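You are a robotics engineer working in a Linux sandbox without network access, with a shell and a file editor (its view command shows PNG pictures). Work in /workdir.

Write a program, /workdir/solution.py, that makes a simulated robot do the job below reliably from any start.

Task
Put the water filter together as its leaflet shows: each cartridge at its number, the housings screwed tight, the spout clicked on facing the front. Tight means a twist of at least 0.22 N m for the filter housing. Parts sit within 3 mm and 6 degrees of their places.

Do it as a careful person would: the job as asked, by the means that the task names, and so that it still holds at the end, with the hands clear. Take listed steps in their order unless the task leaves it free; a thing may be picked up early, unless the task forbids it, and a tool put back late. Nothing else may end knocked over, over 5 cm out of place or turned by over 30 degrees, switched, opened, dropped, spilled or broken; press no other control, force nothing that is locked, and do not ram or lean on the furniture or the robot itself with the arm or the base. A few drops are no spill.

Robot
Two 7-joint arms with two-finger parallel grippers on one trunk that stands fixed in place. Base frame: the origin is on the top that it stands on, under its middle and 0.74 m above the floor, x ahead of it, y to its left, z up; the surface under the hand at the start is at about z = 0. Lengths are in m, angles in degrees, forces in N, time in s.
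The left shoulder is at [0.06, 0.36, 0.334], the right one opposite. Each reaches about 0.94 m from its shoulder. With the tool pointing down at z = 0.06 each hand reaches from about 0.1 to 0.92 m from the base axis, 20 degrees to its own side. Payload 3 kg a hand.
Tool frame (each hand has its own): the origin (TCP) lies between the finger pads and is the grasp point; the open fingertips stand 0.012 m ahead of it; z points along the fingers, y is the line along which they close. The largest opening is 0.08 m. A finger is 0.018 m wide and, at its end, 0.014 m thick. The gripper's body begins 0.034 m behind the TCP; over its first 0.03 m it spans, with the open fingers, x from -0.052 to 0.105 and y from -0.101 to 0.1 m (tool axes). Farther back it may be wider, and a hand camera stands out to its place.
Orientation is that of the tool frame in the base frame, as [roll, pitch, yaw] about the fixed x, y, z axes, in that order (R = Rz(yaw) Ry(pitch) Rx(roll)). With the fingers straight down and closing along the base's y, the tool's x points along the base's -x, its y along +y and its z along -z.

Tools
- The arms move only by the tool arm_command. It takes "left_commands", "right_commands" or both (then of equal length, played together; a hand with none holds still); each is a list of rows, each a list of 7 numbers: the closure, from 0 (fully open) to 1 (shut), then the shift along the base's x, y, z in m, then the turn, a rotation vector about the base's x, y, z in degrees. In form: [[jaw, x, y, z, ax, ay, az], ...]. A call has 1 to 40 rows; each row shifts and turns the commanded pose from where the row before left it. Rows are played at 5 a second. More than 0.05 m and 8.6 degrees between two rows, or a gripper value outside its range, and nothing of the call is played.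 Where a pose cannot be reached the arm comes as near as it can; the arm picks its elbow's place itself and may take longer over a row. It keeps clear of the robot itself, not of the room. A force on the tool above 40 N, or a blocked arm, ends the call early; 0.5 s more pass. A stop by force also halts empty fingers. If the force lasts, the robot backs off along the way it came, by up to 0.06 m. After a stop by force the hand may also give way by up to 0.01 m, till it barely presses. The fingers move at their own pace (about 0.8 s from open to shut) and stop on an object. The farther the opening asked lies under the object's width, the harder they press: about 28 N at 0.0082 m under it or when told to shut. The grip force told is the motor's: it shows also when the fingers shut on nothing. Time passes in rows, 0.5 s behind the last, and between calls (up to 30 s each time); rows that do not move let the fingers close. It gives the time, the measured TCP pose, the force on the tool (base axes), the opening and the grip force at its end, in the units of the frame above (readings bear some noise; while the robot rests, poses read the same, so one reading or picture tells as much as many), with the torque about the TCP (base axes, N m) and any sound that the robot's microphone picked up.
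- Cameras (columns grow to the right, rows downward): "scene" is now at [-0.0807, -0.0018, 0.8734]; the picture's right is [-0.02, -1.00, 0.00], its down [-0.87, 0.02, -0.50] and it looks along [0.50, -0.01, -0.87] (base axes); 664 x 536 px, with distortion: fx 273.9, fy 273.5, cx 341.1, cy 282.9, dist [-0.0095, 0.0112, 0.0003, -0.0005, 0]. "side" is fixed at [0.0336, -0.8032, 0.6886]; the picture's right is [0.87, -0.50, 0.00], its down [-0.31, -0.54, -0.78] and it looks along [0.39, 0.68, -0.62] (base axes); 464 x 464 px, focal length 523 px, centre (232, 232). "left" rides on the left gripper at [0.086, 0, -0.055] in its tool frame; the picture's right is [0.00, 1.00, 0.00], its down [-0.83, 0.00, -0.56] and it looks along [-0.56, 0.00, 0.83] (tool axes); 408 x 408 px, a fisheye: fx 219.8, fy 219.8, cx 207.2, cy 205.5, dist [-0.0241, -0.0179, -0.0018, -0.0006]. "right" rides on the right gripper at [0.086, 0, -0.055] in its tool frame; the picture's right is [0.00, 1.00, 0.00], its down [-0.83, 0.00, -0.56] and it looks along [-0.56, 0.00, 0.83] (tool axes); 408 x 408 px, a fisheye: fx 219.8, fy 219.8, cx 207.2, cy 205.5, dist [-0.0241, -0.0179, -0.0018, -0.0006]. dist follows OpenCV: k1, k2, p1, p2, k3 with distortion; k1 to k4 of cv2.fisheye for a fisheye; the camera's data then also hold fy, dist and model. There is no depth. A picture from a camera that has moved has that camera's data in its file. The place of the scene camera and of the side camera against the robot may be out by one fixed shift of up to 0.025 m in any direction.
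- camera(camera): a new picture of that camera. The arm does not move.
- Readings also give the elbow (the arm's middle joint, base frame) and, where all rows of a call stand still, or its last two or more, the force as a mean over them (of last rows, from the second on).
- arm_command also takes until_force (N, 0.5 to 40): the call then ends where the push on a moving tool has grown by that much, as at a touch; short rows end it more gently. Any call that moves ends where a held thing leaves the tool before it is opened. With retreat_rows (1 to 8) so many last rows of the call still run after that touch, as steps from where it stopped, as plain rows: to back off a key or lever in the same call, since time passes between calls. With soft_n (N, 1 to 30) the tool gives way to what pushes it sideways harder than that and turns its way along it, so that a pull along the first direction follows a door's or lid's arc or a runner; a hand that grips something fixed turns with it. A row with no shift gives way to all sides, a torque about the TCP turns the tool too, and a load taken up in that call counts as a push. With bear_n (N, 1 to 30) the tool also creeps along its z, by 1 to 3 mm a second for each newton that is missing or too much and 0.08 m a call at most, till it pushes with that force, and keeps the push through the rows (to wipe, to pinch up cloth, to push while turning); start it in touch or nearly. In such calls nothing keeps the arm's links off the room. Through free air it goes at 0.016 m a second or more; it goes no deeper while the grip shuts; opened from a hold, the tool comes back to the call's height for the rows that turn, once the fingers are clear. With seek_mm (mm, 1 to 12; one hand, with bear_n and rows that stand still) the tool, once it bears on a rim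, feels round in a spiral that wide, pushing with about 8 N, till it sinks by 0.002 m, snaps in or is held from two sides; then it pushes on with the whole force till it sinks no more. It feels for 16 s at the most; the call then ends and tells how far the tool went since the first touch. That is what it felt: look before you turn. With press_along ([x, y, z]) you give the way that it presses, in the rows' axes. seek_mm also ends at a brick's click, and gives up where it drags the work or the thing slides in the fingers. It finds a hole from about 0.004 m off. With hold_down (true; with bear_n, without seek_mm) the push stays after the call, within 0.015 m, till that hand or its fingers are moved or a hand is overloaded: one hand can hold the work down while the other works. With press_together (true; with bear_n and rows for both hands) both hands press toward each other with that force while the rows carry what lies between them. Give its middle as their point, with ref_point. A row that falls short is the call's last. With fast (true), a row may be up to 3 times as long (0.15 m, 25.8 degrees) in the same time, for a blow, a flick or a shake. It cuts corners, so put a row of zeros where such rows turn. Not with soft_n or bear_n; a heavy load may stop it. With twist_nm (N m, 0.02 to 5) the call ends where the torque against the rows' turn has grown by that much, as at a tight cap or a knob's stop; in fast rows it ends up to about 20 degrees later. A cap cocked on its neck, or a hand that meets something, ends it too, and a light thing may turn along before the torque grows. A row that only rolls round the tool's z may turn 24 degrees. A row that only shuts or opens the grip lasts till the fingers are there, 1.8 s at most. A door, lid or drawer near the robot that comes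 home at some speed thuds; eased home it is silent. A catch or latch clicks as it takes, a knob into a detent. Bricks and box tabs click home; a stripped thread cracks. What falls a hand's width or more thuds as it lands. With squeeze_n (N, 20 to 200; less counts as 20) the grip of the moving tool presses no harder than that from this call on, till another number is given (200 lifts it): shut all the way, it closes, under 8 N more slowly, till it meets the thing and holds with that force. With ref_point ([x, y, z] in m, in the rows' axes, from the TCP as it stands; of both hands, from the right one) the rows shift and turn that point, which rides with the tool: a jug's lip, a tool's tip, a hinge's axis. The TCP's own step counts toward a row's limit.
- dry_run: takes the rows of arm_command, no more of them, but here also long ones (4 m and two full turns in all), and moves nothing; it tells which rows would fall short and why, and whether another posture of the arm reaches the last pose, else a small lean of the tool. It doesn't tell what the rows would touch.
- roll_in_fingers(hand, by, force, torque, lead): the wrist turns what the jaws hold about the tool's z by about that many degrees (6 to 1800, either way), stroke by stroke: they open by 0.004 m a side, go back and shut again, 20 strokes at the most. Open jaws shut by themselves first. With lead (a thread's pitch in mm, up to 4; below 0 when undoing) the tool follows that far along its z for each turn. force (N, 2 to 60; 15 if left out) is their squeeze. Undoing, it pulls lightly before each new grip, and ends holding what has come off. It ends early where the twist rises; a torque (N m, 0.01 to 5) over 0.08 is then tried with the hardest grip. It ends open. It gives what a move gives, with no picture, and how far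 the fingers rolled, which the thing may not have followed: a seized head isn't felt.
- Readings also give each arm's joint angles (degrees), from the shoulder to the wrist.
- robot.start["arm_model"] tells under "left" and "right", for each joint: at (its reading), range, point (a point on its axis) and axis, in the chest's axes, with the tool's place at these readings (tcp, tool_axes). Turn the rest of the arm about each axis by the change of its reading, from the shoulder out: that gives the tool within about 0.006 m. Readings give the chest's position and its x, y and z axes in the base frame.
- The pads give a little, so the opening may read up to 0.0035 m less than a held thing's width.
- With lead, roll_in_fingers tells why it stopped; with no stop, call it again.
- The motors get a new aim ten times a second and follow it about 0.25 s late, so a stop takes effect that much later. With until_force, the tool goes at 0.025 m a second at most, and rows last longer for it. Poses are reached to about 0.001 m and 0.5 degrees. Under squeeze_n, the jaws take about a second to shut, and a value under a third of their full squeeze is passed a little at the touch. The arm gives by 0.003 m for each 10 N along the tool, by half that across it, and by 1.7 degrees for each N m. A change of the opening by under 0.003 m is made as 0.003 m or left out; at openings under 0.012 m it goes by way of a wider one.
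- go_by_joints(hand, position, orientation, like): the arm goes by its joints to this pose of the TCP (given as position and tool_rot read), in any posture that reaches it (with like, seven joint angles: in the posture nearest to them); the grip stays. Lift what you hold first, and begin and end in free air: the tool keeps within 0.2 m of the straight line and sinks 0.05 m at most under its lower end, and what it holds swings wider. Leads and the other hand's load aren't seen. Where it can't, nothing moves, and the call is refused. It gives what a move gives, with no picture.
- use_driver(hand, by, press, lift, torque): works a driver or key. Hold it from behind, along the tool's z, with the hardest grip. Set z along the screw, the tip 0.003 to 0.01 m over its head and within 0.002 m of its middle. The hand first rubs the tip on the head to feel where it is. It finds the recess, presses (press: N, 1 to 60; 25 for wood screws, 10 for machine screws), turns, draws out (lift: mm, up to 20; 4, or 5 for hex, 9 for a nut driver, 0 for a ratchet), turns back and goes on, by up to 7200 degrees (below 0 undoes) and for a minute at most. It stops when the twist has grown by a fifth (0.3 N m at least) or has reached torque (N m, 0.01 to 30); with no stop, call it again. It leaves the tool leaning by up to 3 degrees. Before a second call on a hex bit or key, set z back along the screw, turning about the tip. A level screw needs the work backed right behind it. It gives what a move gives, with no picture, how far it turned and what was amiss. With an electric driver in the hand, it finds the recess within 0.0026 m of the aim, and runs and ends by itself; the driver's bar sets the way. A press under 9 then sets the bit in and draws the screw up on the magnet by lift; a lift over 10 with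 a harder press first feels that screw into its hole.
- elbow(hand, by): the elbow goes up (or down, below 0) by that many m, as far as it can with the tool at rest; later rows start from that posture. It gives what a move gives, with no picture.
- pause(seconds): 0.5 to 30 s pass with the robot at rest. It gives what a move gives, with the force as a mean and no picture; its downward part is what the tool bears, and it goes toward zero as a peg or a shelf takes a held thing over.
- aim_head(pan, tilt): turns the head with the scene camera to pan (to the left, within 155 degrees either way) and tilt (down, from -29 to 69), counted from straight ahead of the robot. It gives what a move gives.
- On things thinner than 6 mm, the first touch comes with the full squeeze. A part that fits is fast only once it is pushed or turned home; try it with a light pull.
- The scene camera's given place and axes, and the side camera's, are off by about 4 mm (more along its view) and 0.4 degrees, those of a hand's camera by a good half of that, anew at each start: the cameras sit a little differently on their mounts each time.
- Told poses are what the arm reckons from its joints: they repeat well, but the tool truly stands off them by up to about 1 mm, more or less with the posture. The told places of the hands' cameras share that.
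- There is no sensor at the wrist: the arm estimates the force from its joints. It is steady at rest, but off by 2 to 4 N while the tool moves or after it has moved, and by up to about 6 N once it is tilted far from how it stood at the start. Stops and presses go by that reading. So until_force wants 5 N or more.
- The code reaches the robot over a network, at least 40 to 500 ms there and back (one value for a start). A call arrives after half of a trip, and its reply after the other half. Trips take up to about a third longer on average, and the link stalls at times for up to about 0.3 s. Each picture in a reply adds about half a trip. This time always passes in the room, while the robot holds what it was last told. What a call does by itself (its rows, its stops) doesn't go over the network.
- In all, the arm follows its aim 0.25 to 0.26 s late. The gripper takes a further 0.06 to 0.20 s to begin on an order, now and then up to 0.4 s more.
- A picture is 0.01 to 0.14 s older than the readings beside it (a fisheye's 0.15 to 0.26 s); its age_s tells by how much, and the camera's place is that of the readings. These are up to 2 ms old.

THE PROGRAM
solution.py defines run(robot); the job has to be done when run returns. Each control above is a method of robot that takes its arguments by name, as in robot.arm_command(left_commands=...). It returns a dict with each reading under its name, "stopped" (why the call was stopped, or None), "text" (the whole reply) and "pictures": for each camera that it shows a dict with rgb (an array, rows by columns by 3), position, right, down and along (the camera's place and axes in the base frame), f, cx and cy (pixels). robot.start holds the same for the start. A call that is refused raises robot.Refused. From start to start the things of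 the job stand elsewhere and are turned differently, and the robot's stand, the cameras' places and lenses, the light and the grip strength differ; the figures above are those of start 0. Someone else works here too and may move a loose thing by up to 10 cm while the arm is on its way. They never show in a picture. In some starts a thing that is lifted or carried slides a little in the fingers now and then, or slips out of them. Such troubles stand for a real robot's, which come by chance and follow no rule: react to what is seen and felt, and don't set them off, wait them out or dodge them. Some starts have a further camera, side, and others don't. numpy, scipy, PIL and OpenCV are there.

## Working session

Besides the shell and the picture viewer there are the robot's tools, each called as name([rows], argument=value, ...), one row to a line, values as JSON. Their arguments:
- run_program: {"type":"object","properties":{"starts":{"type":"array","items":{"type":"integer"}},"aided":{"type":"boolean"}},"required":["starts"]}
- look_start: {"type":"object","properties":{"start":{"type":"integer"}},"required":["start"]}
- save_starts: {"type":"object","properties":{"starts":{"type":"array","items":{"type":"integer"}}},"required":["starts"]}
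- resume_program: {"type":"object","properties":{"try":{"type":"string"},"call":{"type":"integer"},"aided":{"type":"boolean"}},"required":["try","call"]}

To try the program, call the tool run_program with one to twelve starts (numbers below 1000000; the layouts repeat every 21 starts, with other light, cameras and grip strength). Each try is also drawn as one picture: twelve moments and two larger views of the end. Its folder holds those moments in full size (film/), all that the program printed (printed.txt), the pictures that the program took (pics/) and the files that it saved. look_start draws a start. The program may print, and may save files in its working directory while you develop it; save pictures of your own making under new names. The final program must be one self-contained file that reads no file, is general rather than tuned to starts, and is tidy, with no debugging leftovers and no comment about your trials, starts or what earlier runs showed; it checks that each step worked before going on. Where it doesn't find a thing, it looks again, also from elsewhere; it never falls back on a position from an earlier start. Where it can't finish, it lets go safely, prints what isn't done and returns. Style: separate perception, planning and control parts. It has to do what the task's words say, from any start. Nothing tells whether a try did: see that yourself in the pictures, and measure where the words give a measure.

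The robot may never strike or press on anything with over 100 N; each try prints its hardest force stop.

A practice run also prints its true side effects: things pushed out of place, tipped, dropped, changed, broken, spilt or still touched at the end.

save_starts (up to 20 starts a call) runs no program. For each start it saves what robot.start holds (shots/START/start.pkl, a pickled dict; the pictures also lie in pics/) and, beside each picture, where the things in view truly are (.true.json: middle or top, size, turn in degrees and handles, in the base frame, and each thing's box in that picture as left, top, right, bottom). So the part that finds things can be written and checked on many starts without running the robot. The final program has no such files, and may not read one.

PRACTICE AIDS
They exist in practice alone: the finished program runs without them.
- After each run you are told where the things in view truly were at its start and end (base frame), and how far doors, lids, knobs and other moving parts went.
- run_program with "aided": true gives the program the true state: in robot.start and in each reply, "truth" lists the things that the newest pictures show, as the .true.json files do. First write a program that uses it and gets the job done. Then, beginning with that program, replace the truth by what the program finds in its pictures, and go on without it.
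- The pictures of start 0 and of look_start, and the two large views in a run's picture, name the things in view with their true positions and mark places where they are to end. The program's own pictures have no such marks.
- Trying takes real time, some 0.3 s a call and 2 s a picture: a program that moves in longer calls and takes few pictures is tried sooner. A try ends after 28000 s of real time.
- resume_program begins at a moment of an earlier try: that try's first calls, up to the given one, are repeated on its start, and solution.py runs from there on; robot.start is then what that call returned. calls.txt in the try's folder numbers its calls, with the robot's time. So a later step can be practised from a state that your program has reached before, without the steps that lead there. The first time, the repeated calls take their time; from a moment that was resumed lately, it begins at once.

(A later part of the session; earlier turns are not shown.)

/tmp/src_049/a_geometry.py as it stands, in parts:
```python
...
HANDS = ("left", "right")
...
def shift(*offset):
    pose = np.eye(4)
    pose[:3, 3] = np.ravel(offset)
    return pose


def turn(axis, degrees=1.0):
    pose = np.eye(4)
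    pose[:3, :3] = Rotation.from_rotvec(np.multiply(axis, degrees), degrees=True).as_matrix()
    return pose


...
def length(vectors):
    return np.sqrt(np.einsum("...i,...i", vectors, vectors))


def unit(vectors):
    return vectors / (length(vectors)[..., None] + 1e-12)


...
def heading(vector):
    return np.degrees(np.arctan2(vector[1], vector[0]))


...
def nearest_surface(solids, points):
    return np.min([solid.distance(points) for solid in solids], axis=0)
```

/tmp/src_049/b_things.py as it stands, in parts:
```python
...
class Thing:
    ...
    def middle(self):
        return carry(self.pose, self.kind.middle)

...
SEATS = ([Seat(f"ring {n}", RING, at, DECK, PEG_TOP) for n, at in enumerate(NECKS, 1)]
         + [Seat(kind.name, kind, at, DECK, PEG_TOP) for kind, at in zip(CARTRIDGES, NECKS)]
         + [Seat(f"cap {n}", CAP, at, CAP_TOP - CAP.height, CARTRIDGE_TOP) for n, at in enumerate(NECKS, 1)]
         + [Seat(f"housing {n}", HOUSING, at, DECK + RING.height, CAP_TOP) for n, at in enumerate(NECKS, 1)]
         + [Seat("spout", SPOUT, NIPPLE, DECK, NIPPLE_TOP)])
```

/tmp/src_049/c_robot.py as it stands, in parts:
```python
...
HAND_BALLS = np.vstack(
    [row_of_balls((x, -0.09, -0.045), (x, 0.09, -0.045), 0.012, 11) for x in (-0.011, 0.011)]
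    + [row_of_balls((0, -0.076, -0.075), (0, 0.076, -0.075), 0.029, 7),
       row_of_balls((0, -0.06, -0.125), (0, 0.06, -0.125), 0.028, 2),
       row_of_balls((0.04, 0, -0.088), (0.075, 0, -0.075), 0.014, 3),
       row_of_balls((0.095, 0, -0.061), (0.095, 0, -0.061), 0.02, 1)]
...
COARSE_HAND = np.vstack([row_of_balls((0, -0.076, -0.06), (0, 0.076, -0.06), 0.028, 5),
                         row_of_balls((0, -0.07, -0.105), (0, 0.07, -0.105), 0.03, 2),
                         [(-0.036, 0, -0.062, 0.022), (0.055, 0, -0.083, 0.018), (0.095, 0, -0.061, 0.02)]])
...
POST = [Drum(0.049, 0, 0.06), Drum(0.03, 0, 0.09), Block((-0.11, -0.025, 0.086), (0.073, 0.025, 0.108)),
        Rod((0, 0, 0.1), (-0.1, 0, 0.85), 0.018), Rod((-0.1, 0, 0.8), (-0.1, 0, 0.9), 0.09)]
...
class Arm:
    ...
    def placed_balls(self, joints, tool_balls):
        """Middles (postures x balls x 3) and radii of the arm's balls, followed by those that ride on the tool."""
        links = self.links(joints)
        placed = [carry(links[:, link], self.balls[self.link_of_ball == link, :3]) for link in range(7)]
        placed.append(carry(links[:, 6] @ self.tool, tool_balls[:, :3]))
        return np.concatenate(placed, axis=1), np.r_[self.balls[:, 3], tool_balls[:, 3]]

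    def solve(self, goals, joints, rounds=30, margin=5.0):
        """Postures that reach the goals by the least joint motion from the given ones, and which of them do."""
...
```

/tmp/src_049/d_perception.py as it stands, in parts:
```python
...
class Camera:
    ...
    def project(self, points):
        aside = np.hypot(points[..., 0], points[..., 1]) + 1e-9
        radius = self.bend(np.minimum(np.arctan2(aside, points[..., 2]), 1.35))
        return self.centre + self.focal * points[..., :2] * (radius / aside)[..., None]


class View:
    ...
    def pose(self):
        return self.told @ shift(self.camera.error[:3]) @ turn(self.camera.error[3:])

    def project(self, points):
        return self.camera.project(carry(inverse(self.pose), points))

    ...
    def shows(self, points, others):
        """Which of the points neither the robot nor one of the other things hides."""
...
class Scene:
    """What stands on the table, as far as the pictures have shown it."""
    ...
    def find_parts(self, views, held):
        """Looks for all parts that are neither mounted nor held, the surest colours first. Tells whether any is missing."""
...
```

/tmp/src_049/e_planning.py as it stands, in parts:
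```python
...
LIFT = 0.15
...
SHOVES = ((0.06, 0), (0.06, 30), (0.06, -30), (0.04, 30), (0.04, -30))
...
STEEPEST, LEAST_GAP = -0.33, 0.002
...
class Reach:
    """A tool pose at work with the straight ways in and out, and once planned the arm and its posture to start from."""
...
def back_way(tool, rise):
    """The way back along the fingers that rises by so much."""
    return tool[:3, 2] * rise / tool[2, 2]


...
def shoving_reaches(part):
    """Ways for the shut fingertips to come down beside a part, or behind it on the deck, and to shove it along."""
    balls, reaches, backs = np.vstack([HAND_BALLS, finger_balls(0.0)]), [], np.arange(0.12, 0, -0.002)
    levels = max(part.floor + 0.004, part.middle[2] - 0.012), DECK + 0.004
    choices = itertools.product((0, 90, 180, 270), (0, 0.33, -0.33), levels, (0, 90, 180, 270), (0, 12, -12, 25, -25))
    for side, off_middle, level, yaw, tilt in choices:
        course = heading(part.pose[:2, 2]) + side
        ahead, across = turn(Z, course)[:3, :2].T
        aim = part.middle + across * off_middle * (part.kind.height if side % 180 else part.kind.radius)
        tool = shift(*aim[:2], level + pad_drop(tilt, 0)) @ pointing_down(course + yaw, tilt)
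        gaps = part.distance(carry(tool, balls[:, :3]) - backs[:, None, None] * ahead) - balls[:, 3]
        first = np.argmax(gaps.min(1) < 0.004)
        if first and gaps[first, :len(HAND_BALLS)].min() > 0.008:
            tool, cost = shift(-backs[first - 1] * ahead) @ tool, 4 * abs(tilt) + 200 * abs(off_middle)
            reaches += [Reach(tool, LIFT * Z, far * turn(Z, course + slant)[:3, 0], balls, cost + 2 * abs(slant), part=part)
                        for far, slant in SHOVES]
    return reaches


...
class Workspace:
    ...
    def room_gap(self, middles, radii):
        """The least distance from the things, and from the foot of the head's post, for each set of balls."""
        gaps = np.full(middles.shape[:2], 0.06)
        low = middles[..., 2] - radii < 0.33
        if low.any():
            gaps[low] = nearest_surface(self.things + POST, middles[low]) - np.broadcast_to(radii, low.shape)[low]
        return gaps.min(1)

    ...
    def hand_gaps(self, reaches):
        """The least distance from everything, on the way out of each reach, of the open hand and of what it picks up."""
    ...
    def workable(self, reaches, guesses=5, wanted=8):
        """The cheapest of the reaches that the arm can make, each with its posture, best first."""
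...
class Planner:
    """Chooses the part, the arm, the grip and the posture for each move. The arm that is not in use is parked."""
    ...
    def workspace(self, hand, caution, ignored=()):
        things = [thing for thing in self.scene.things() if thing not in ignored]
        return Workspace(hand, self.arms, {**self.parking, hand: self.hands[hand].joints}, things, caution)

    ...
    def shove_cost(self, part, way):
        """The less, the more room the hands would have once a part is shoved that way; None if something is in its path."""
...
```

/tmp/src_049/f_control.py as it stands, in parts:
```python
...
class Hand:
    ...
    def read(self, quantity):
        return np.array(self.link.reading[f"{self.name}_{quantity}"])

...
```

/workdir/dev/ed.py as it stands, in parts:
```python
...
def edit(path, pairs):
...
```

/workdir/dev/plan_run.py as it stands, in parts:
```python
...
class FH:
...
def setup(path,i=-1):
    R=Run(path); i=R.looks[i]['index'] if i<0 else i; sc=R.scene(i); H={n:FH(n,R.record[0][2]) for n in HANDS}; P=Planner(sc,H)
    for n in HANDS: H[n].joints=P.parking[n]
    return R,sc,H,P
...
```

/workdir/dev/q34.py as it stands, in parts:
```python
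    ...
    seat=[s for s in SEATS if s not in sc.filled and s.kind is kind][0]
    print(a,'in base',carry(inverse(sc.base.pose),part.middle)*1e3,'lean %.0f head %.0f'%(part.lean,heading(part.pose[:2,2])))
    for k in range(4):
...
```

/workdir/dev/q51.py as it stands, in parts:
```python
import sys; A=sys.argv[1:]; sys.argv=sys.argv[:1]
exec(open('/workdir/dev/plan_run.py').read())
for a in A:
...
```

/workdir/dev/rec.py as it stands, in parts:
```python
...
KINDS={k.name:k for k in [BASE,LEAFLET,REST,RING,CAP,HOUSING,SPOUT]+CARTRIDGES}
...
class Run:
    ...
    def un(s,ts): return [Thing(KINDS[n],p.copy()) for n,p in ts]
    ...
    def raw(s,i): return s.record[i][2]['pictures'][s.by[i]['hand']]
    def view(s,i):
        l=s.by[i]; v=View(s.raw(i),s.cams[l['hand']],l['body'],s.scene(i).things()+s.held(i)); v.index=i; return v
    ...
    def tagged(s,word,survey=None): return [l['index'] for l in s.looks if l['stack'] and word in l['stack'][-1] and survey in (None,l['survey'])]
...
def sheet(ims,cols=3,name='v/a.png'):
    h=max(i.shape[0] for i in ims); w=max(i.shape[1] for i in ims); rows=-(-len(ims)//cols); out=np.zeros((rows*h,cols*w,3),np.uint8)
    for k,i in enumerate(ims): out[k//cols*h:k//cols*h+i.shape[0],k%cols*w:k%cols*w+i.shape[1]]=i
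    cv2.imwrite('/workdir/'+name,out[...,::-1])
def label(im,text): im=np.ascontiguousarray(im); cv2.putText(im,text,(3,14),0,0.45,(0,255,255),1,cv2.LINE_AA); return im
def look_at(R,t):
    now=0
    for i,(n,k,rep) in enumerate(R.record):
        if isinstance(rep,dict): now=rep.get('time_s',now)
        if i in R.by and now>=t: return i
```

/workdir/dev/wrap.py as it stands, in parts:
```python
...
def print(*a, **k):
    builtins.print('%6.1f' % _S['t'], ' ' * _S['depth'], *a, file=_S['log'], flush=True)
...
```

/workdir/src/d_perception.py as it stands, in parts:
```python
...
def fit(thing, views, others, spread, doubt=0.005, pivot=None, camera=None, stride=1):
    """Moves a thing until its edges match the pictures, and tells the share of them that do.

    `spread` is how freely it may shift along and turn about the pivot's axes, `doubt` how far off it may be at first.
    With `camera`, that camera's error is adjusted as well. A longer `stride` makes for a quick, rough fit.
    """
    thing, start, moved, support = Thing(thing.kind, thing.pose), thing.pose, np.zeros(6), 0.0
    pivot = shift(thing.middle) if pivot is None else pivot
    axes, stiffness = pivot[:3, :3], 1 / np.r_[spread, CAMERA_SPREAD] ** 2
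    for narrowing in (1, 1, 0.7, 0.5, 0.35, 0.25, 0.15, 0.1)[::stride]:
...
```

```bash
cd /workdir; cat dev/drops.py | head -30; python3 dev/drops.py runs/049_* | cut -c1-230
```

```text
# one line a drop: where it fell, how it lay by the next survey, what was found, what went wrong after
import sys,re
for run in sys.argv[1:]:
    print('==',run); L=open(run+'/log.txt').read().split('\n'); out=None; kind=None
    def flush():
        if out: print(' '.join(out))
    for n,l in enumerate(L):
        m=re.match(r' *([\d.]+) +(.*)',l)
        if not m: continue
        t,s=m.groups()
        if s.startswith('> complete'): flush(); out=None; seat=s[11:]; kind=seat if 'cartridge' in seat else seat.split()[0]; looked=False; ev=[]
        elif s.startswith('DROP'): out=(out or [])+['%4.0f %s %s'%(float(t),seat,s.split()[1])]; looked=False
        elif s.startswith('= find_parts') and out and not looked:
            looked=True; k=n+1; found=[]
            while not re.match(r' *[\d.]+ ',L[k]):
                x=re.match(r' *(.*?) at \[(.*?)\] lean ([\d.]+).*?(?:err \[(.*?)\] true tilt (\d+))?',L[k]); y=re.search(r'err \[(.*?)\] true tilt (\d+)',L[k])
                if x and x[1]==kind and y:
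                    p=[round(float(v)) for v in x[2].split()]; e=sum(float(v)**2 for v in y[1].split())**.5
                    if e>3 or abs(float(x[3])-int(y[2]))>5 or int(y[2])>3 or p[2]>{'ring':22,'cap':8}.get(kind,53): found.append('z%d l%.0f/%s e%.0f'%(p[2],float(x[3]),y[2],e))
                k+=1
            out.append('['+'; '.join(found)+']')
        elif s.startswith(('> rake','> shove')): (out or []).append('RAKE')
        elif s.startswith('> set_down'): (out or []).append('STAGE')
        elif s.startswith('SKIP'): out=(out or ['     '+seat])+['SKIP']
        elif re.match(r'(ring \d|cartridge \d|cap \d|housing \d|spout|Stopped|Clearing up): ',s) and 'on purpose' not in s or 'Traceback' in s:
            msg=re.sub(r'^[^:]*: ','',s); msg=re.sub(r'stopped.*hand\): |the |;.*','',msg)[:34]
            out=out or ['%4.0f %s'%(float(t),seat)]
            if out[-1].startswith('<'+msg): out[-1]+='+'
            else: out.append('<'+msg+'>')
    flush()
== runs/049_start43
 117 ring 1 travel []
 301 ring 2 travel [z40 l0/0 e1]
 510 ring 3 down []
 632 cartridge 1 lift [z17 l90/90 e0] STAGE
 880 cartridge 2 travel [z17 l90/90 e1]
1094 cartridge 3 lift [z17 l90/90 e1] STAGE
1292 cap 1 lift []
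1429 cap 2 travel [z7 l0/180 e0] <cap has moved>
1889 housing 2 lift [z26 l90/90 e1]
2143 housing 3 lift [z26 l90/90 e1] <housing is not down and tight>
2451 spout travel [z13 l94/95 e3] <there is no room around spout> STAGE
== runs/049_start44
  87 ring 1 lift []
 220 ring 2 lift [z2 l0/180 e1]
 343 ring 3 lift [z19 l38/38 e1]
 457 cartridge 1 down []
 556 cartridge 2 down []
 644 cartridge 3 lift [z17 l90/90 e1] STAGE STAGE
 876 cap 2 travel []
1018 cap 3 travel [z45 l0/7 e3] <right arm cannot make its reach>
1280 housing 1 <housing is not down and tight>
1351 housing 2 travel [z26 l90/90 e1; z26 l90/90 e1] STAGE <housing is not down and tight>
1712 housing 3 <no housing is within reach> [z26 l90/90 e2] <no housing is within reach>++++++ SKIP
2088 spout travel [z13 l94/95 e3] STAGE STAGE <spout is no longer where it was>+++ <go_by_joints was refused: it found> <spout is no longer where it was>+ SKIP
== runs/049_start45
  88 ring 1 lift []
 226 ring 2 lift []
 385 ring 3 travel [z51 l26/27 e1] <fingers missed ring>
 528 cartridge 1 lift [z17 l90/90 e1] RAKE RAKE RAKE RAKE RAKE RAKE <part could not be got into a grip > RAKE RAKE RAKE <no cartridge 1 is within reach>+++++ SKIP
1536 cartridge 2 down []
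1618 cartridge 3 lift []
1753 cap 1 <part is not on its seat> [z7 l0/0 e4] <cap is no longer where it was> <part is not on its seat> <no cap is within reach>+ <there is no room around cap> <no cap is within reach>+ SKIP
2377 cap 2 <cap has moved>++ [z7 l0/0 e3; z58 l77/35 e4] <no cap is within reach>+ <cap has moved> <no cap is within reach>+ SKIP
2745 housing 1 lift [z26 l90/90 e1; z26 l90/90 e1; z26 l90/90 e1] STAGE <left hand was force on tool change> <right hand was force on tool chang> <fingers missed housing>++++ SKIP
3180 housing 2 lift [z26 l90/90 e1; z26 l90/90 e1] <right hand was force on tool chang> STAGE <right hand was force on tool chang> <housing is not down and tight>
3566 housing 3 lift [z26 l90/90 e1]
3804 spout travel [z13 l94/95 e3] STAGE STAGE STAGE STAGE
== runs/049_start46
 102 ring 1 lift []
 293 ring 2 down []
 411 ring 3 travel [z49 l18/19 e1]
 560 cartridge 1 travel [z17 l90/90 e1] STAGE
 798 cartridge 2 travel [z86 l0/0 e1]
 929 cartridge 3 lift [z17 l90/90 e0] STAGE STAGE <cartridge 3 has moved> <right hand was held thing left too> STAGE
1300 cap 1 travel []
1418 cap 2 lift [z7 l180/180 e0]
1680 housing 1 lift [z26 l90/90 e0]
1935 housing 2 travel [z26 l90/90 e0; z26 l90/90 e1]
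2169 housing 3 <there is no clear way for right ar> RAKE [z26 l90/90 e1] <no housing is within reach> <right arm cannot make its reach> <no housing is within reach> <right arm cannot make its reach> <no housing is within reach> <t
2606 spout lift [z13 l94/95 e3] STAGE STAGE
== runs/049_start48
  98 ring 1 travel [z40 l0/0 e1]
 244 ring 2 down []
 380 ring 3 down []
 480 cartridge 1 travel [z17 l90/90 e1] RAKE
 748 cartridge 2 lift []
 867 cartridge 3 lift [z17 l90/90 e2]
1048 cap 2 travel [z7 l180/180 e0]
1275 housing 1 lift [z26 l90/90 e0]
1506 housing 2 travel [z26 l90/90 e1] STAGE
1768 housing 3 <no housing is within reach> [] <no housing is within reach>++++++ SKIP
2161 spout lift [z13 l94/95 e3] STAGE
== runs/049_start49
 110 ring 1 lift []
 278 ring 2 travel []
 439 ring 3 travel [z49 l21/22 e1]
 602 cartridge 1 travel [z17 l90/90 e1] RAKE RAKE RAKE STAGE
1054 cartridge 2 travel [z86 l0/0 e2] <right hand was held thing left too>
1257 cartridge 3 lift []
1463 cap 2 travel [z7 l180/180 e1]
1630 cap 3 <right arm cannot make its reach> 1677 cap 3 lift []
1813 housing 1 lift [z26 l90/90 e1]
2063 housing 2 lift [z26 l90/90 e1; z26 l90/90 e1] RAKE STAGE <housing is not down and tight>
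2666 housing 3 <no housing is within reach> [z26 l90/90 e1] <no housing is within reach>++++++ SKIP
3090 spout lift [z13 l94/95 e3] RAKE <there is no room around spout> <no spout is within reach>++ RAKE STAGE STAGE STAGE STAGE STAGE <part could not be got into a grip > <left hand was held thing left tool> STAGE STAGE STAGE STAGE
```

```bash
cd /workdir; cat > dev/q53.py <<'E'
import sys; A=sys.argv[1:]; sys.argv=sys.argv[:1]
exec(open('/workdir/dev/plan_run.py').read())
ims=[]
for a in A:
    run,t,name=a.split(':'); run='runs/'+run; R=Run(run); i0=look_at(R,float(t)); idx=R.tagged('survey',R.by[i0]['survey']); del R
    R,sc,H,P=setup(run,idx[-1]); kind=KINDS[name.replace('_',' ')]; sc.fallen={kind}; views=[R.view(i) for i in idx]; sc.find_parts(views,[])
    part=max([p for p in sc.loose if p.kind is kind],key=lambda p:p.lean); print(a,part.middle,'head %.0f'%heading(part.pose[:2,2]))
    pickle.dump(([(t.kind.name,t.pose) for t in [sc.base]+sc.fixtures],[(t.kind.name,t.pose) for t in sc.loose],[SEATS.index(s) for s in sc.filled],sc.loose.index(part),{k:v for k,v in R.record[0][2].items() if k not in('pictures','truth')}),open('/tmp/scene_%s_%s.pkl'%(run[5:],t),'wb'))
    vs=[v for v in views if v.shows(part.middle[None],[])[0]]; v=min(vs,key=lambda v:length(v.project(part.middle[None])[0]-204))
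    ims.append(label(R.raw(v.index)['rgb'].copy(),a)); del R
sheet(ims,4)
E
OPENBLAS_NUM_THREADS=1 timeout 560 python3 dev/q53.py 049_start44:1730:housing 049_start46:2260:housing 049_start49:2690:housing 049_start45:545:cartridge_1; grep -E "next_pick|!! dry" runs/049_start46/log.txt | awk '$1>2160 && $1<2600' | sed -E 's/ +/ /g' | cut -c1-220 | head;  grep -E "track cartridge|> shove" runs/049_start45/log.txt | awk '$1>528 && $1<1500' | sed -E 's/ +/ /g' | cut -c1-70 | paste - -
```

```text
049_start44:1730:housing [ 0.155 -0.282  0.026] head -58
049_start46:2260:housing [ 0.099 -0.224  0.026] head 136
049_start49:2690:housing [ 0.114 -0.235  0.026] head 145
049_start45:545:cartridge_1 [0.515 0.351 0.017] head 20
2169.0 = next_pick <right [ -3.9 -157.5 28.7] tilt 25 yaw 134 cost 1892 q [ 58. -63. 70. 169. 42. 79. -58.]> (29.5s)
2301.2 = next_pick <right [ 73.5 -199.8 28.4] tilt 36 yaw 129 cost 477 q [ 51. -78. 84. 160. 45. 90. -59.]> (16.1s)
2344.2 !! dry right hand would fall short: row 1 (row 1: the arm would meet the robot's body; short by 0.016 m and 0.0 degrees; no clear posture reaches the last pose from here; it does with the tool turned by [-10.0, -1
2419.4 = next_pick <right [ 72.4 -200.1 28.4] tilt 36 yaw 129 cost 477 q [ 51. -78. 84. 160. 45. 90. -58.]> (15.0s)
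2456.1 !! dry right hand would fall short: row 1 (row 1: the arm would meet the robot's body; short by 0.016 m and 0.0 degrees; no clear posture reaches the last pose from here; it does with the tool turned by [-10.0, -1
2508.6 = next_pick <right [ 72.3 -199.7 28.4] tilt 36 yaw 129 cost 474 q [ 51. -77. 84. 160. 45. 89. -58.]> (14.4s)
2571.9 = next_pick <right [465.2 -28.8 51.5] tilt 25 yaw -112 cost 563 q [ 2. -7. 36. 152. 56. 20. 99.]> (1.2s)
 546.6 > shove <left [436.2 328.5 16.8] tilt 0 yaw -70 cost 1011 q [ 7	 583.4 = track cartridge 1 at [515. 352. 16.8] lean 90.0 | err [-0. 1.
 622.0 > shove <left [598.4 383.4 16.8] tilt 0 yaw -68 cost 1216 q [-1	 656.6 = track cartridge 1 at [523.1 353.9 16.8] lean 90.0 | err [0.1 
 693.0 > shove <left [435.2 316.5 19.5] tilt 25 yaw 111 cost 1279 q [ 	 730.3 = track cartridge 1 at [509.3 345.4 16.8] lean 90.0 | err [-0.7
 774.8 > shove <left [464.2 343.2 19.5] tilt -25 yaw -76 cost 1457 q [	 812.1 = track cartridge 1 at [539. 355.7 16.8] lean 90.0 | err [-0. 0
 845.8 > shove <left [488.6 362.7 16.8] tilt 0 yaw -90 cost 1154 q [ 4	 881.0 = track cartridge 1 at [570.4 363.5 16.8] lean 90.0 | err [-0.6
 914.1 > shove <left [506.1 361.2 19.5] tilt -25 yaw -91 cost 1428 q [	 944.9 = track cartridge 1 at [585.7 360.5 16.8] lean 90.0 | err [-0.3
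 976.0 > shove <left [535.6 372.6 16.8] tilt 0 yaw -100 cost 1213 q [ 	1011.0 = track cartridge 1 at [615.5 359.3 16.8] lean 90.0 | err [-0.5
1042.5 > shove <left [550. 367.6 16.8] tilt 0 yaw -100 cost 1546 q [ -	1072.7 = track cartridge 1 at [630.1 353.5 16.8] lean 90.0 | err [0.1 
1097.5 > shove <left [580.5 365.5 16.8] tilt 0 yaw -102 cost 1588 q [ 	1123.2 = track cartridge 1 at [661. 346.7 16.8] lean 90.0 | err [13. -
```

View /workdir/v/a.png

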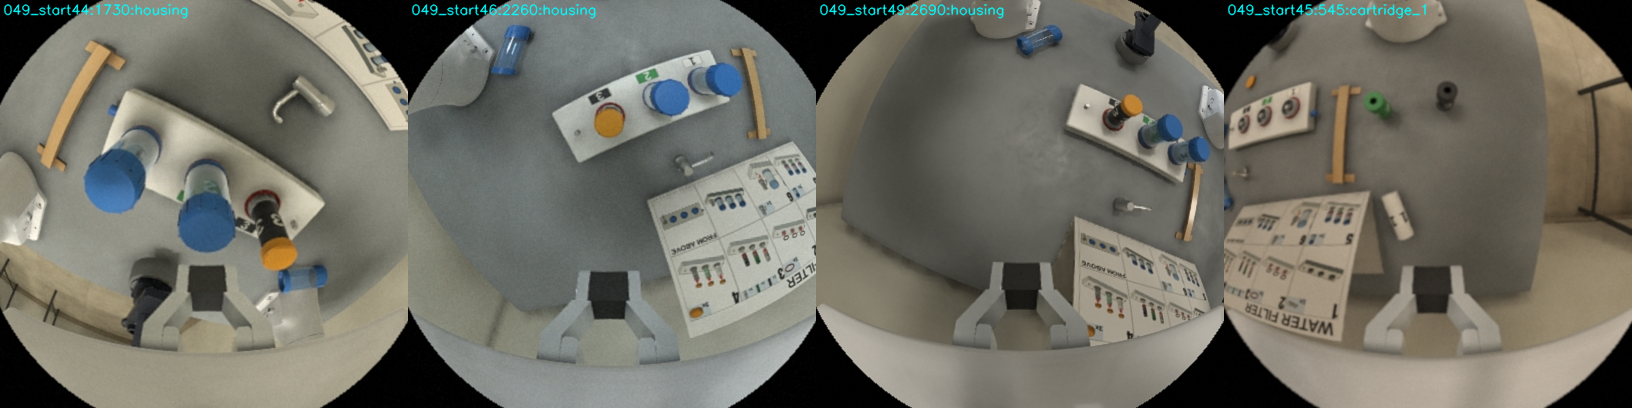

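```bash
cd /workdir; cat > dev/scn.py <<'E'
import sys; A=sys.argv[1:]; sys.argv=sys.argv[:1]
exec(open('/workdir/dev/plan_run.py').read())
def load(name):
    fx,lo,fi,k,start=pickle.load(open('/tmp/scene_%s.pkl'%name,'rb')); un=lambda ts:[Thing(KINDS[n],p) for n,p in ts]
    sc=Scene(); fx=un(fx); sc.base,sc.fixtures,sc.loose,sc.filled=fx[0],fx[1:],un(lo),[SEATS[i] for i in fi]
    H={n:FH(n,start) for n in HANDS}; P=Planner(sc,H)
    for n in HANDS: H[n].joints=P.parking[n]
    return sc,H,P,sc.loose[k]
def slack_parts(s,j,tb):
    m,r=s.arm.placed_balls(j,tb); links=len(s.arm.balls); c=s.caution
    def bt(a,b,rb): return (length(a[:,:,None]-b[:,None] if b.ndim==3 else a[:,:,None]-b)-rb).min(-1)
    walls=np.minimum(s.corner[0]-m[:,10:,0],m[:,10:,1]-s.corner[1])
    d=dict(ped=nearest_surface(s.pedestals,m[:,10:])-r[10:]-0.043*c,post=nearest_surface(POST,m[:,10:])-r[10:]-0.025*c+0.008,other=bt(m[:,10:],s.other_middles,s.other_radii)-r[10:]-0.05-0.035*c,
      self1=bt(m[:,21:],m[:,:10],r[:10])-r[21:]-0.005,self2=bt(m[:,links:],m[:,:21],r[:21])-r[links:]-0.025*c,table=m[:,5:25,2]-r[5:25]-0.06,wall=walls-r[10:]-0.02*c)
    d={k:v.min(1) for k,v in d.items()}; d['lim']=(np.minimum(j-s.arm.low,s.arm.high-j).min(1)-3)*0.003; d['room']=s.room_gap(m[:,:links],r[:links])-0.015
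    return d
E
cat > dev/q54.py <<'E'
exec(open('/workdir/dev/scn.py').read())
for a in A:
    sc,H,P,part=load(a); ways={}; print(a,part.middle)
    for r in shoving_reaches(part): ways.setdefault(tuple(r.way_out.round(3)),[]).append(r)
    for w,rs in ways.items():
        c=P.shove_cost(part,np.array(w))
        if c is None or length(np.array(w))<0.05: continue
        line='%4.0f c%.0f'%(heading(w),c)
        for hand in HANDS:
            W=P.workspace(hand,0.45,[part]); g=W.hand_gaps(rs); ok=[r for r,x in zip(rs,g) if x>=LEAST_GAP]
            if not ok: line+=' no room'; break
            tools=np.repeat([r.tool for r in ok],12,0); j,re=W.arm.solve(tools,W.random.uniform(W.arm.low,W.arm.high,(len(tools),7)))
            if not re.any(): line+=' | %s no ik'%hand[0]; continue
            d=slack_parts(W,j[re],np.vstack([COARSE_HAND,rs[0].hand_balls[len(HAND_BALLS)::2]])); m=np.min(list(d.values()),0); k=m.argmax()
            line+=' | %s %d ok %d/%d best %s found %d'%(hand[0],len(ok),(m>0).sum(),re.sum(),{n:int(v[k]*1e3) for n,v in d.items() if v[k]<0.012},len(W.workable(rs)))
        print('  ',line)
E
OPENBLAS_NUM_THREADS=1 timeout 560 python3 dev/q54.py 049_start44_1730 049_start49_2690 049_start46_2260
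```

```text
049_start44_1730 [ 0.155 -0.282  0.026]
    -58 c1552 | l 85 ok 5/537 best {'other': 9} found 0 | r 85 ok 58/146 best {} found 0
    -28 c1311 | l 85 ok 5/537 best {'other': 9} found 0 | r 85 ok 58/146 best {} found 0
    -88 c1821 | l 85 ok 5/537 best {'other': 9} found 0 | r 85 ok 58/146 best {} found 0
     32 c1041 | l 88 ok 0/449 best {'ped': -42, 'post': 1, 'other': -61, 'lim': 6} found 0 | r 88 ok 0/19 best {'ped': -27, 'self1': -23, 'self2': -30, 'lim': 6} found 0
     62 c1044 | l 88 ok 0/449 best {'ped': -42, 'post': 1, 'other': -61, 'lim': 6} found 0 | r 88 ok 0/19 best {'ped': -27, 'self1': -23, 'self2': -30, 'lim': 6} found 0
      2 c1159 | l 88 ok 0/449 best {'ped': -42, 'post': 1, 'other': -61, 'lim': 6} found 0 | r 88 ok 0/19 best {'ped': -27, 'self1': -23, 'self2': -30, 'lim': 6} found 0
    122 c1436 | l 97 ok 6/482 best {'other': 8} found 0 | r 97 ok 37/163 best {} found 0
    152 c1720 | l 97 ok 6/482 best {'other': 8} found 0 | r 97 ok 37/163 best {} found 0
     92 c1186 | l 97 ok 6/482 best {'other': 8} found 0 | r 97 ok 37/163 best {} found 0
   -148 c2096 | l 87 ok 21/469 best {} found 0 | r 87 ok 45/247 best {} found 0
   -118 c2041 | l 87 ok 21/469 best {} found 0 | r 87 ok 45/247 best {} found 0
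   -178 c1959 | l 87 ok 21/469 best {} found 0 | r 87 ok 45/247 best {} found 0
049_start49_2690 [ 0.114 -0.235  0.026]
    144 c1477 | l 87 ok 16/531 best {} found 0 | r 87 ok 29/138 best {} found 0
    175 c1750 | l 87 ok 16/531 best {} found 0 | r 87 ok 29/138 best {} found 0
    115 c1273 | l 86 ok 11/521 best {'other': 5, 'room': 10} found 0 | r 86 ok 27/134 best {} found 0
   -126 c2110 | l 86 ok 30/555 best {} found 0 | r 86 ok 82/246 best {} found 0
    -95 c1991 | l 86 ok 30/555 best {} found 0 | r 86 ok 82/246 best {} found 0
   -155 c2004 | l 86 ok 30/555 best {} found 0 | r 86 ok 82/246 best {} found 0
    -36 c1490 | l 97 ok 6/615 best {} found 0 | r 97 ok 45/200 best {} found 0
     -5 c1224 | l 97 ok 6/615 best {} found 0 | r 97 ok 45/200 best {} found 0
    -65 c1763 | l 97 ok 6/615 best {} found 0 | r 97 ok 45/200 best {} found 0
     54 c1027 | l 88 ok 0/523 best {'ped': -40, 'post': -24, 'other': -49, 'lim': 6, 'room': -36} found 0 | r 88 ok 0/37 best {'ped': -5, 'lim': 6} found 0
     85 c1139 | l 88 ok 0/523 best {'ped': -40, 'post': -24, 'other': -49, 'lim': 6, 'room': -36} found 0 | r 88 ok 0/37 best {'ped': -5, 'lim': 6} found 0
     25 c1065 | l 88 ok 0/523 best {'ped': -40, 'post': -24, 'other': -49, 'lim': 6, 'room': -36} found 0 | r 88 ok 0/37 best {'ped': -5, 'lim': 6} found 0
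049_start46_2260 [ 0.099 -0.224  0.026]
    136 c1303 | l 86 ok 0/525 best {'other': -12, 'lim': 9} found 0 | r 86 ok 18/111 best {'ped': 7, 'lim': 11} found 0
    165 c1537 | l 86 ok 0/525 best {'other': -12, 'lim': 9} found 0 | r 86 ok 18/111 best {'ped': 7, 'lim': 11} found 0
    105 c1126 | l 86 ok 0/525 best {'other': -12, 'lim': 9} found 0 | r 86 ok 18/111 best {'ped': 7, 'lim': 11} found 0
   -134 c2017 | l 88 ok 33/571 best {} found 0 | r 88 ok 97/243 best {} found 0
   -105 c2002 | l 88 ok 33/571 best {} found 0 | r 88 ok 97/243 best {} found 0
   -165 c1794 | l 88 ok 33/571 best {} found 0 | r 88 ok 97/243 best {} found 0
    -44 c1517 | l 97 ok 43/650 best {} found 0 | r 97 ok 133/267 best {} found 0
    -15 c1247 | l 97 ok 43/650 best {} found 0 | r 97 ok 133/267 best {} found 0
    -75 c1797 | l 97 ok 43/650 best {} found 0 | r 97 ok 133/267 best {} found 0
     46 c985 | l 88 ok 0/533 best {'ped': 7, 'other': -37, 'lim': 6} found 0 | r 88 ok 3/46 best {'ped': 7, 'lim': 6} found 0
     75 c1038 | l 88 ok 0/533 best {'ped': 7, 'other': -37, 'lim': 6} found 0 | r 88 ok 3/46 best {'ped': 7, 'lim': 6} found 0
     15 c1050 | l 88 ok 0/533 best {'ped': 7, 'other': -37, 'lim': 6} found 0 | r 88 ok 3/46 best {'ped': 7, 'lim': 6} found 0
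```

```bash
cd /workdir; cat > dev/q55.py <<'E'
exec(open('/workdir/dev/scn.py').read())
for a in A:
    sc,H,P,part=load(a); ways={}; print(a,part.middle)
    for r in shoving_reaches(part): ways.setdefault(tuple(r.way_out.round(3)),[]).append(r)
    for w,rs in ways.items():
        c=P.shove_cost(part,np.array(w))
        if c is None or length(np.array(w))<0.05 or c>1600: continue
        line='%4.0f c%.0f'%(heading(w),c)
        for mode in ('back','away','out'):
            for r in rs: r.way_in={'back':back_way(r.tool,LIFT),'away':LIFT*Z+0.1*unit((r.tool[:3,3]-P.arms['right'].shoulder)*(1,1,0)),'out':0.001*Z}[mode]
            line+=' | '+mode
            for hand in HANDS:
                for cau in (1.0,0.45): line+=' %d'%len(P.workspace(hand,cau,[part]).workable(rs))
        print('  ',line)
E
OPENBLAS_NUM_THREADS=1 timeout 560 python3 dev/q55.py 049_start44_1730 049_start49_2690 049_start46_2260
```

```text
049_start44_1730 [ 0.155 -0.282  0.026]
    -58 c1552 | back 0 0 0 0 | away 0 0 0 0 | out 0 0 0 4
    -28 c1311 | back 0 4 0 0 | away 0 4 0 0 | out 0 5 4 10
     32 c1041 | back 0 0 0 0 | away 0 0 0 0 | out 0 0 0 0
     62 c1044 | back 0 0 0 0 | away 0 0 0 0 | out 0 0 0 0
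      2 c1159 | back 0 0 0 0 | away 0 0 0 0 | out 0 0 0 0
    122 c1436 | back 0 0 0 0 | away 0 0 0 0 | out 0 0 0 2
     92 c1186 | back 0 6 0 0 | away 0 0 0 0 | out 0 7 0 7
049_start49_2690 [ 0.114 -0.235  0.026]
    144 c1477 | back 0 0 0 0 | away 0 0 0 0 | out 0 2 0 4
    115 c1273 | back 0 0 0 0 | away 0 3 0 0 | out 0 4 2 3
    -36 c1490 | back 0 2 0 0 | away 0 0 0 0 | out 0 3 0 3
     -5 c1224 | back 0 1 0 0 | away 0 0 0 0 | out 0 1 3 8
     54 c1027 | back 0 0 0 0 | away 0 0 0 0 | out 0 0 0 0
     85 c1139 | back 0 0 0 0 | away 0 0 0 0 | out 0 0 0 0
     25 c1065 | back 0 0 0 0 | away 0 0 0 0 | out 0 0 0 0
049_start46_2260 [ 0.099 -0.224  0.026]
    136 c1303 | back 0 0 0 0 | away 0 0 0 0 | out 0 0 0 4
    165 c1537 | back 0 0 0 0 | away 0 0 0 0 | out 0 0 0 0
    105 c1126 | back 0 0 0 0 | away 0 0 0 0 | out 0 0 0 4
    -44 c1517 | back 0 1 0 0 | away 0 0 0 0 | out 0 2 0 4
    -15 c1247 | back 0 1 0 0 | away 0 0 0 0 | out 1 8 5 10
     46 c985 | back 0 0 0 0 | away 0 0 0 0 | out 0 0 0 0
     75 c1038 | back 0 0 0 0 | away 0 0 0 0 | out 0 0 0 0
     15 c1050 | back 0 0 0 0 | away 0 0 0 0 | out 0 0 0 0
```

```bash
cd /workdir; cat > /tmp/e.py <<'E'
exec(open('dev/ed.py').read())
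edit('src/e_planning.py', [
('''(0, 90, 180, 270), (0, 12, -12, 25, -25))''','''(0, 90, 180, 270), (0, 12, -12, 25, -25, 38))'''),
('''            reaches += [Reach(tool, LIFT * Z, far * turn(Z, course + slant)[:3, 0], balls, cost + 2 * abs(slant), part=part)
                        for far, slant in SHOVES]
''','''            reaches += [Reach(tool, way_in, far * turn(Z, course + slant)[:3, 0], balls, cost + 2 * abs(slant), part=part)
                        for far, slant in SHOVES]
'''),
('''            tool, cost = shift(-backs[first - 1] * ahead) @ tool, 4 * abs(tilt) + 200 * abs(off_middle)
''','''            tool, cost = shift(-backs[first - 1] * ahead) @ tool, 4 * abs(tilt) + 200 * abs(off_middle)
            way_in = back_way(tool, LIFT)
'''),
])
E
python3 /tmp/e.py; sed -i "s/for mode in ('back','away','out'):/for mode in ('back','b2','b3'):/; s/for r in rs: r.way_in=.*/for r in rs: r.way_in=back_way(r.tool,LIFT)*{'back':1,'b2':(2,2,1),'b3':(3,3,1)}[mode]/; s/c>1600/c>1500/" dev/q55.py; OPENBLAS_NUM_THREADS=1 timeout 560 python3 dev/q55.py 049_start44_1730 049_start49_2690 049_start46_2260
```

```text
049_start44_1730 [ 0.155 -0.282  0.026]
    -28 c1311 | back 0 4 2 2 | b2 0 4 0 1 | b3 0 4 0 1
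     32 c1041 | back 0 0 0 0 | b2 0 0 0 0 | b3 0 0 0 0
     62 c1044 | back 0 0 0 0 | b2 0 0 0 0 | b3 0 0 0 0
      2 c1159 | back 0 0 0 0 | b2 0 0 0 0 | b3 0 0 0 0
    122 c1436 | back 0 0 0 0 | b2 0 0 0 0 | b3 0 0 0 0
     92 c1186 | back 0 5 0 1 | b2 0 1 0 0 | b3 0 4 0 0
049_start49_2690 [ 0.114 -0.235  0.026]
    144 c1477 | back 0 0 0 2 | b2 0 0 0 2 | b3 0 1 0 1
    115 c1273 | back 0 0 0 1 | b2 0 4 0 2 | b3 0 3 0 2
    -36 c1490 | back 0 2 0 0 | b2 0 2 0 0 | b3 0 2 0 0
     -5 c1224 | back 0 4 8 8 | b2 1 3 2 11 | b3 0 2 0 0
     54 c1027 | back 0 0 0 0 | b2 0 0 0 0 | b3 0 0 0 0
     85 c1139 | back 0 0 0 0 | b2 0 0 0 0 | b3 0 0 0 0
     25 c1065 | back 0 0 0 0 | b2 0 0 0 0 | b3 0 0 0 0
049_start46_2260 [ 0.099 -0.224  0.026]
    136 c1303 | back 0 0 0 0 | b2 0 0 0 0 | b3 0 0 0 0
    105 c1126 | back 0 0 0 0 | b2 0 0 0 0 | b3 0 0 0 0
    -15 c1247 | back 1 3 7 9 | b2 1 8 0 7 | b3 0 7 0 4
     46 c985 | back 0 0 0 0 | b2 0 0 0 0 | b3 0 0 0 0
     75 c1038 | back 0 0 0 0 | b2 0 0 0 0 | b3 0 0 0 0
     15 c1050 | back 0 0 0 0 | b2 0 0 0 0 | b3 0 0 0 0
```

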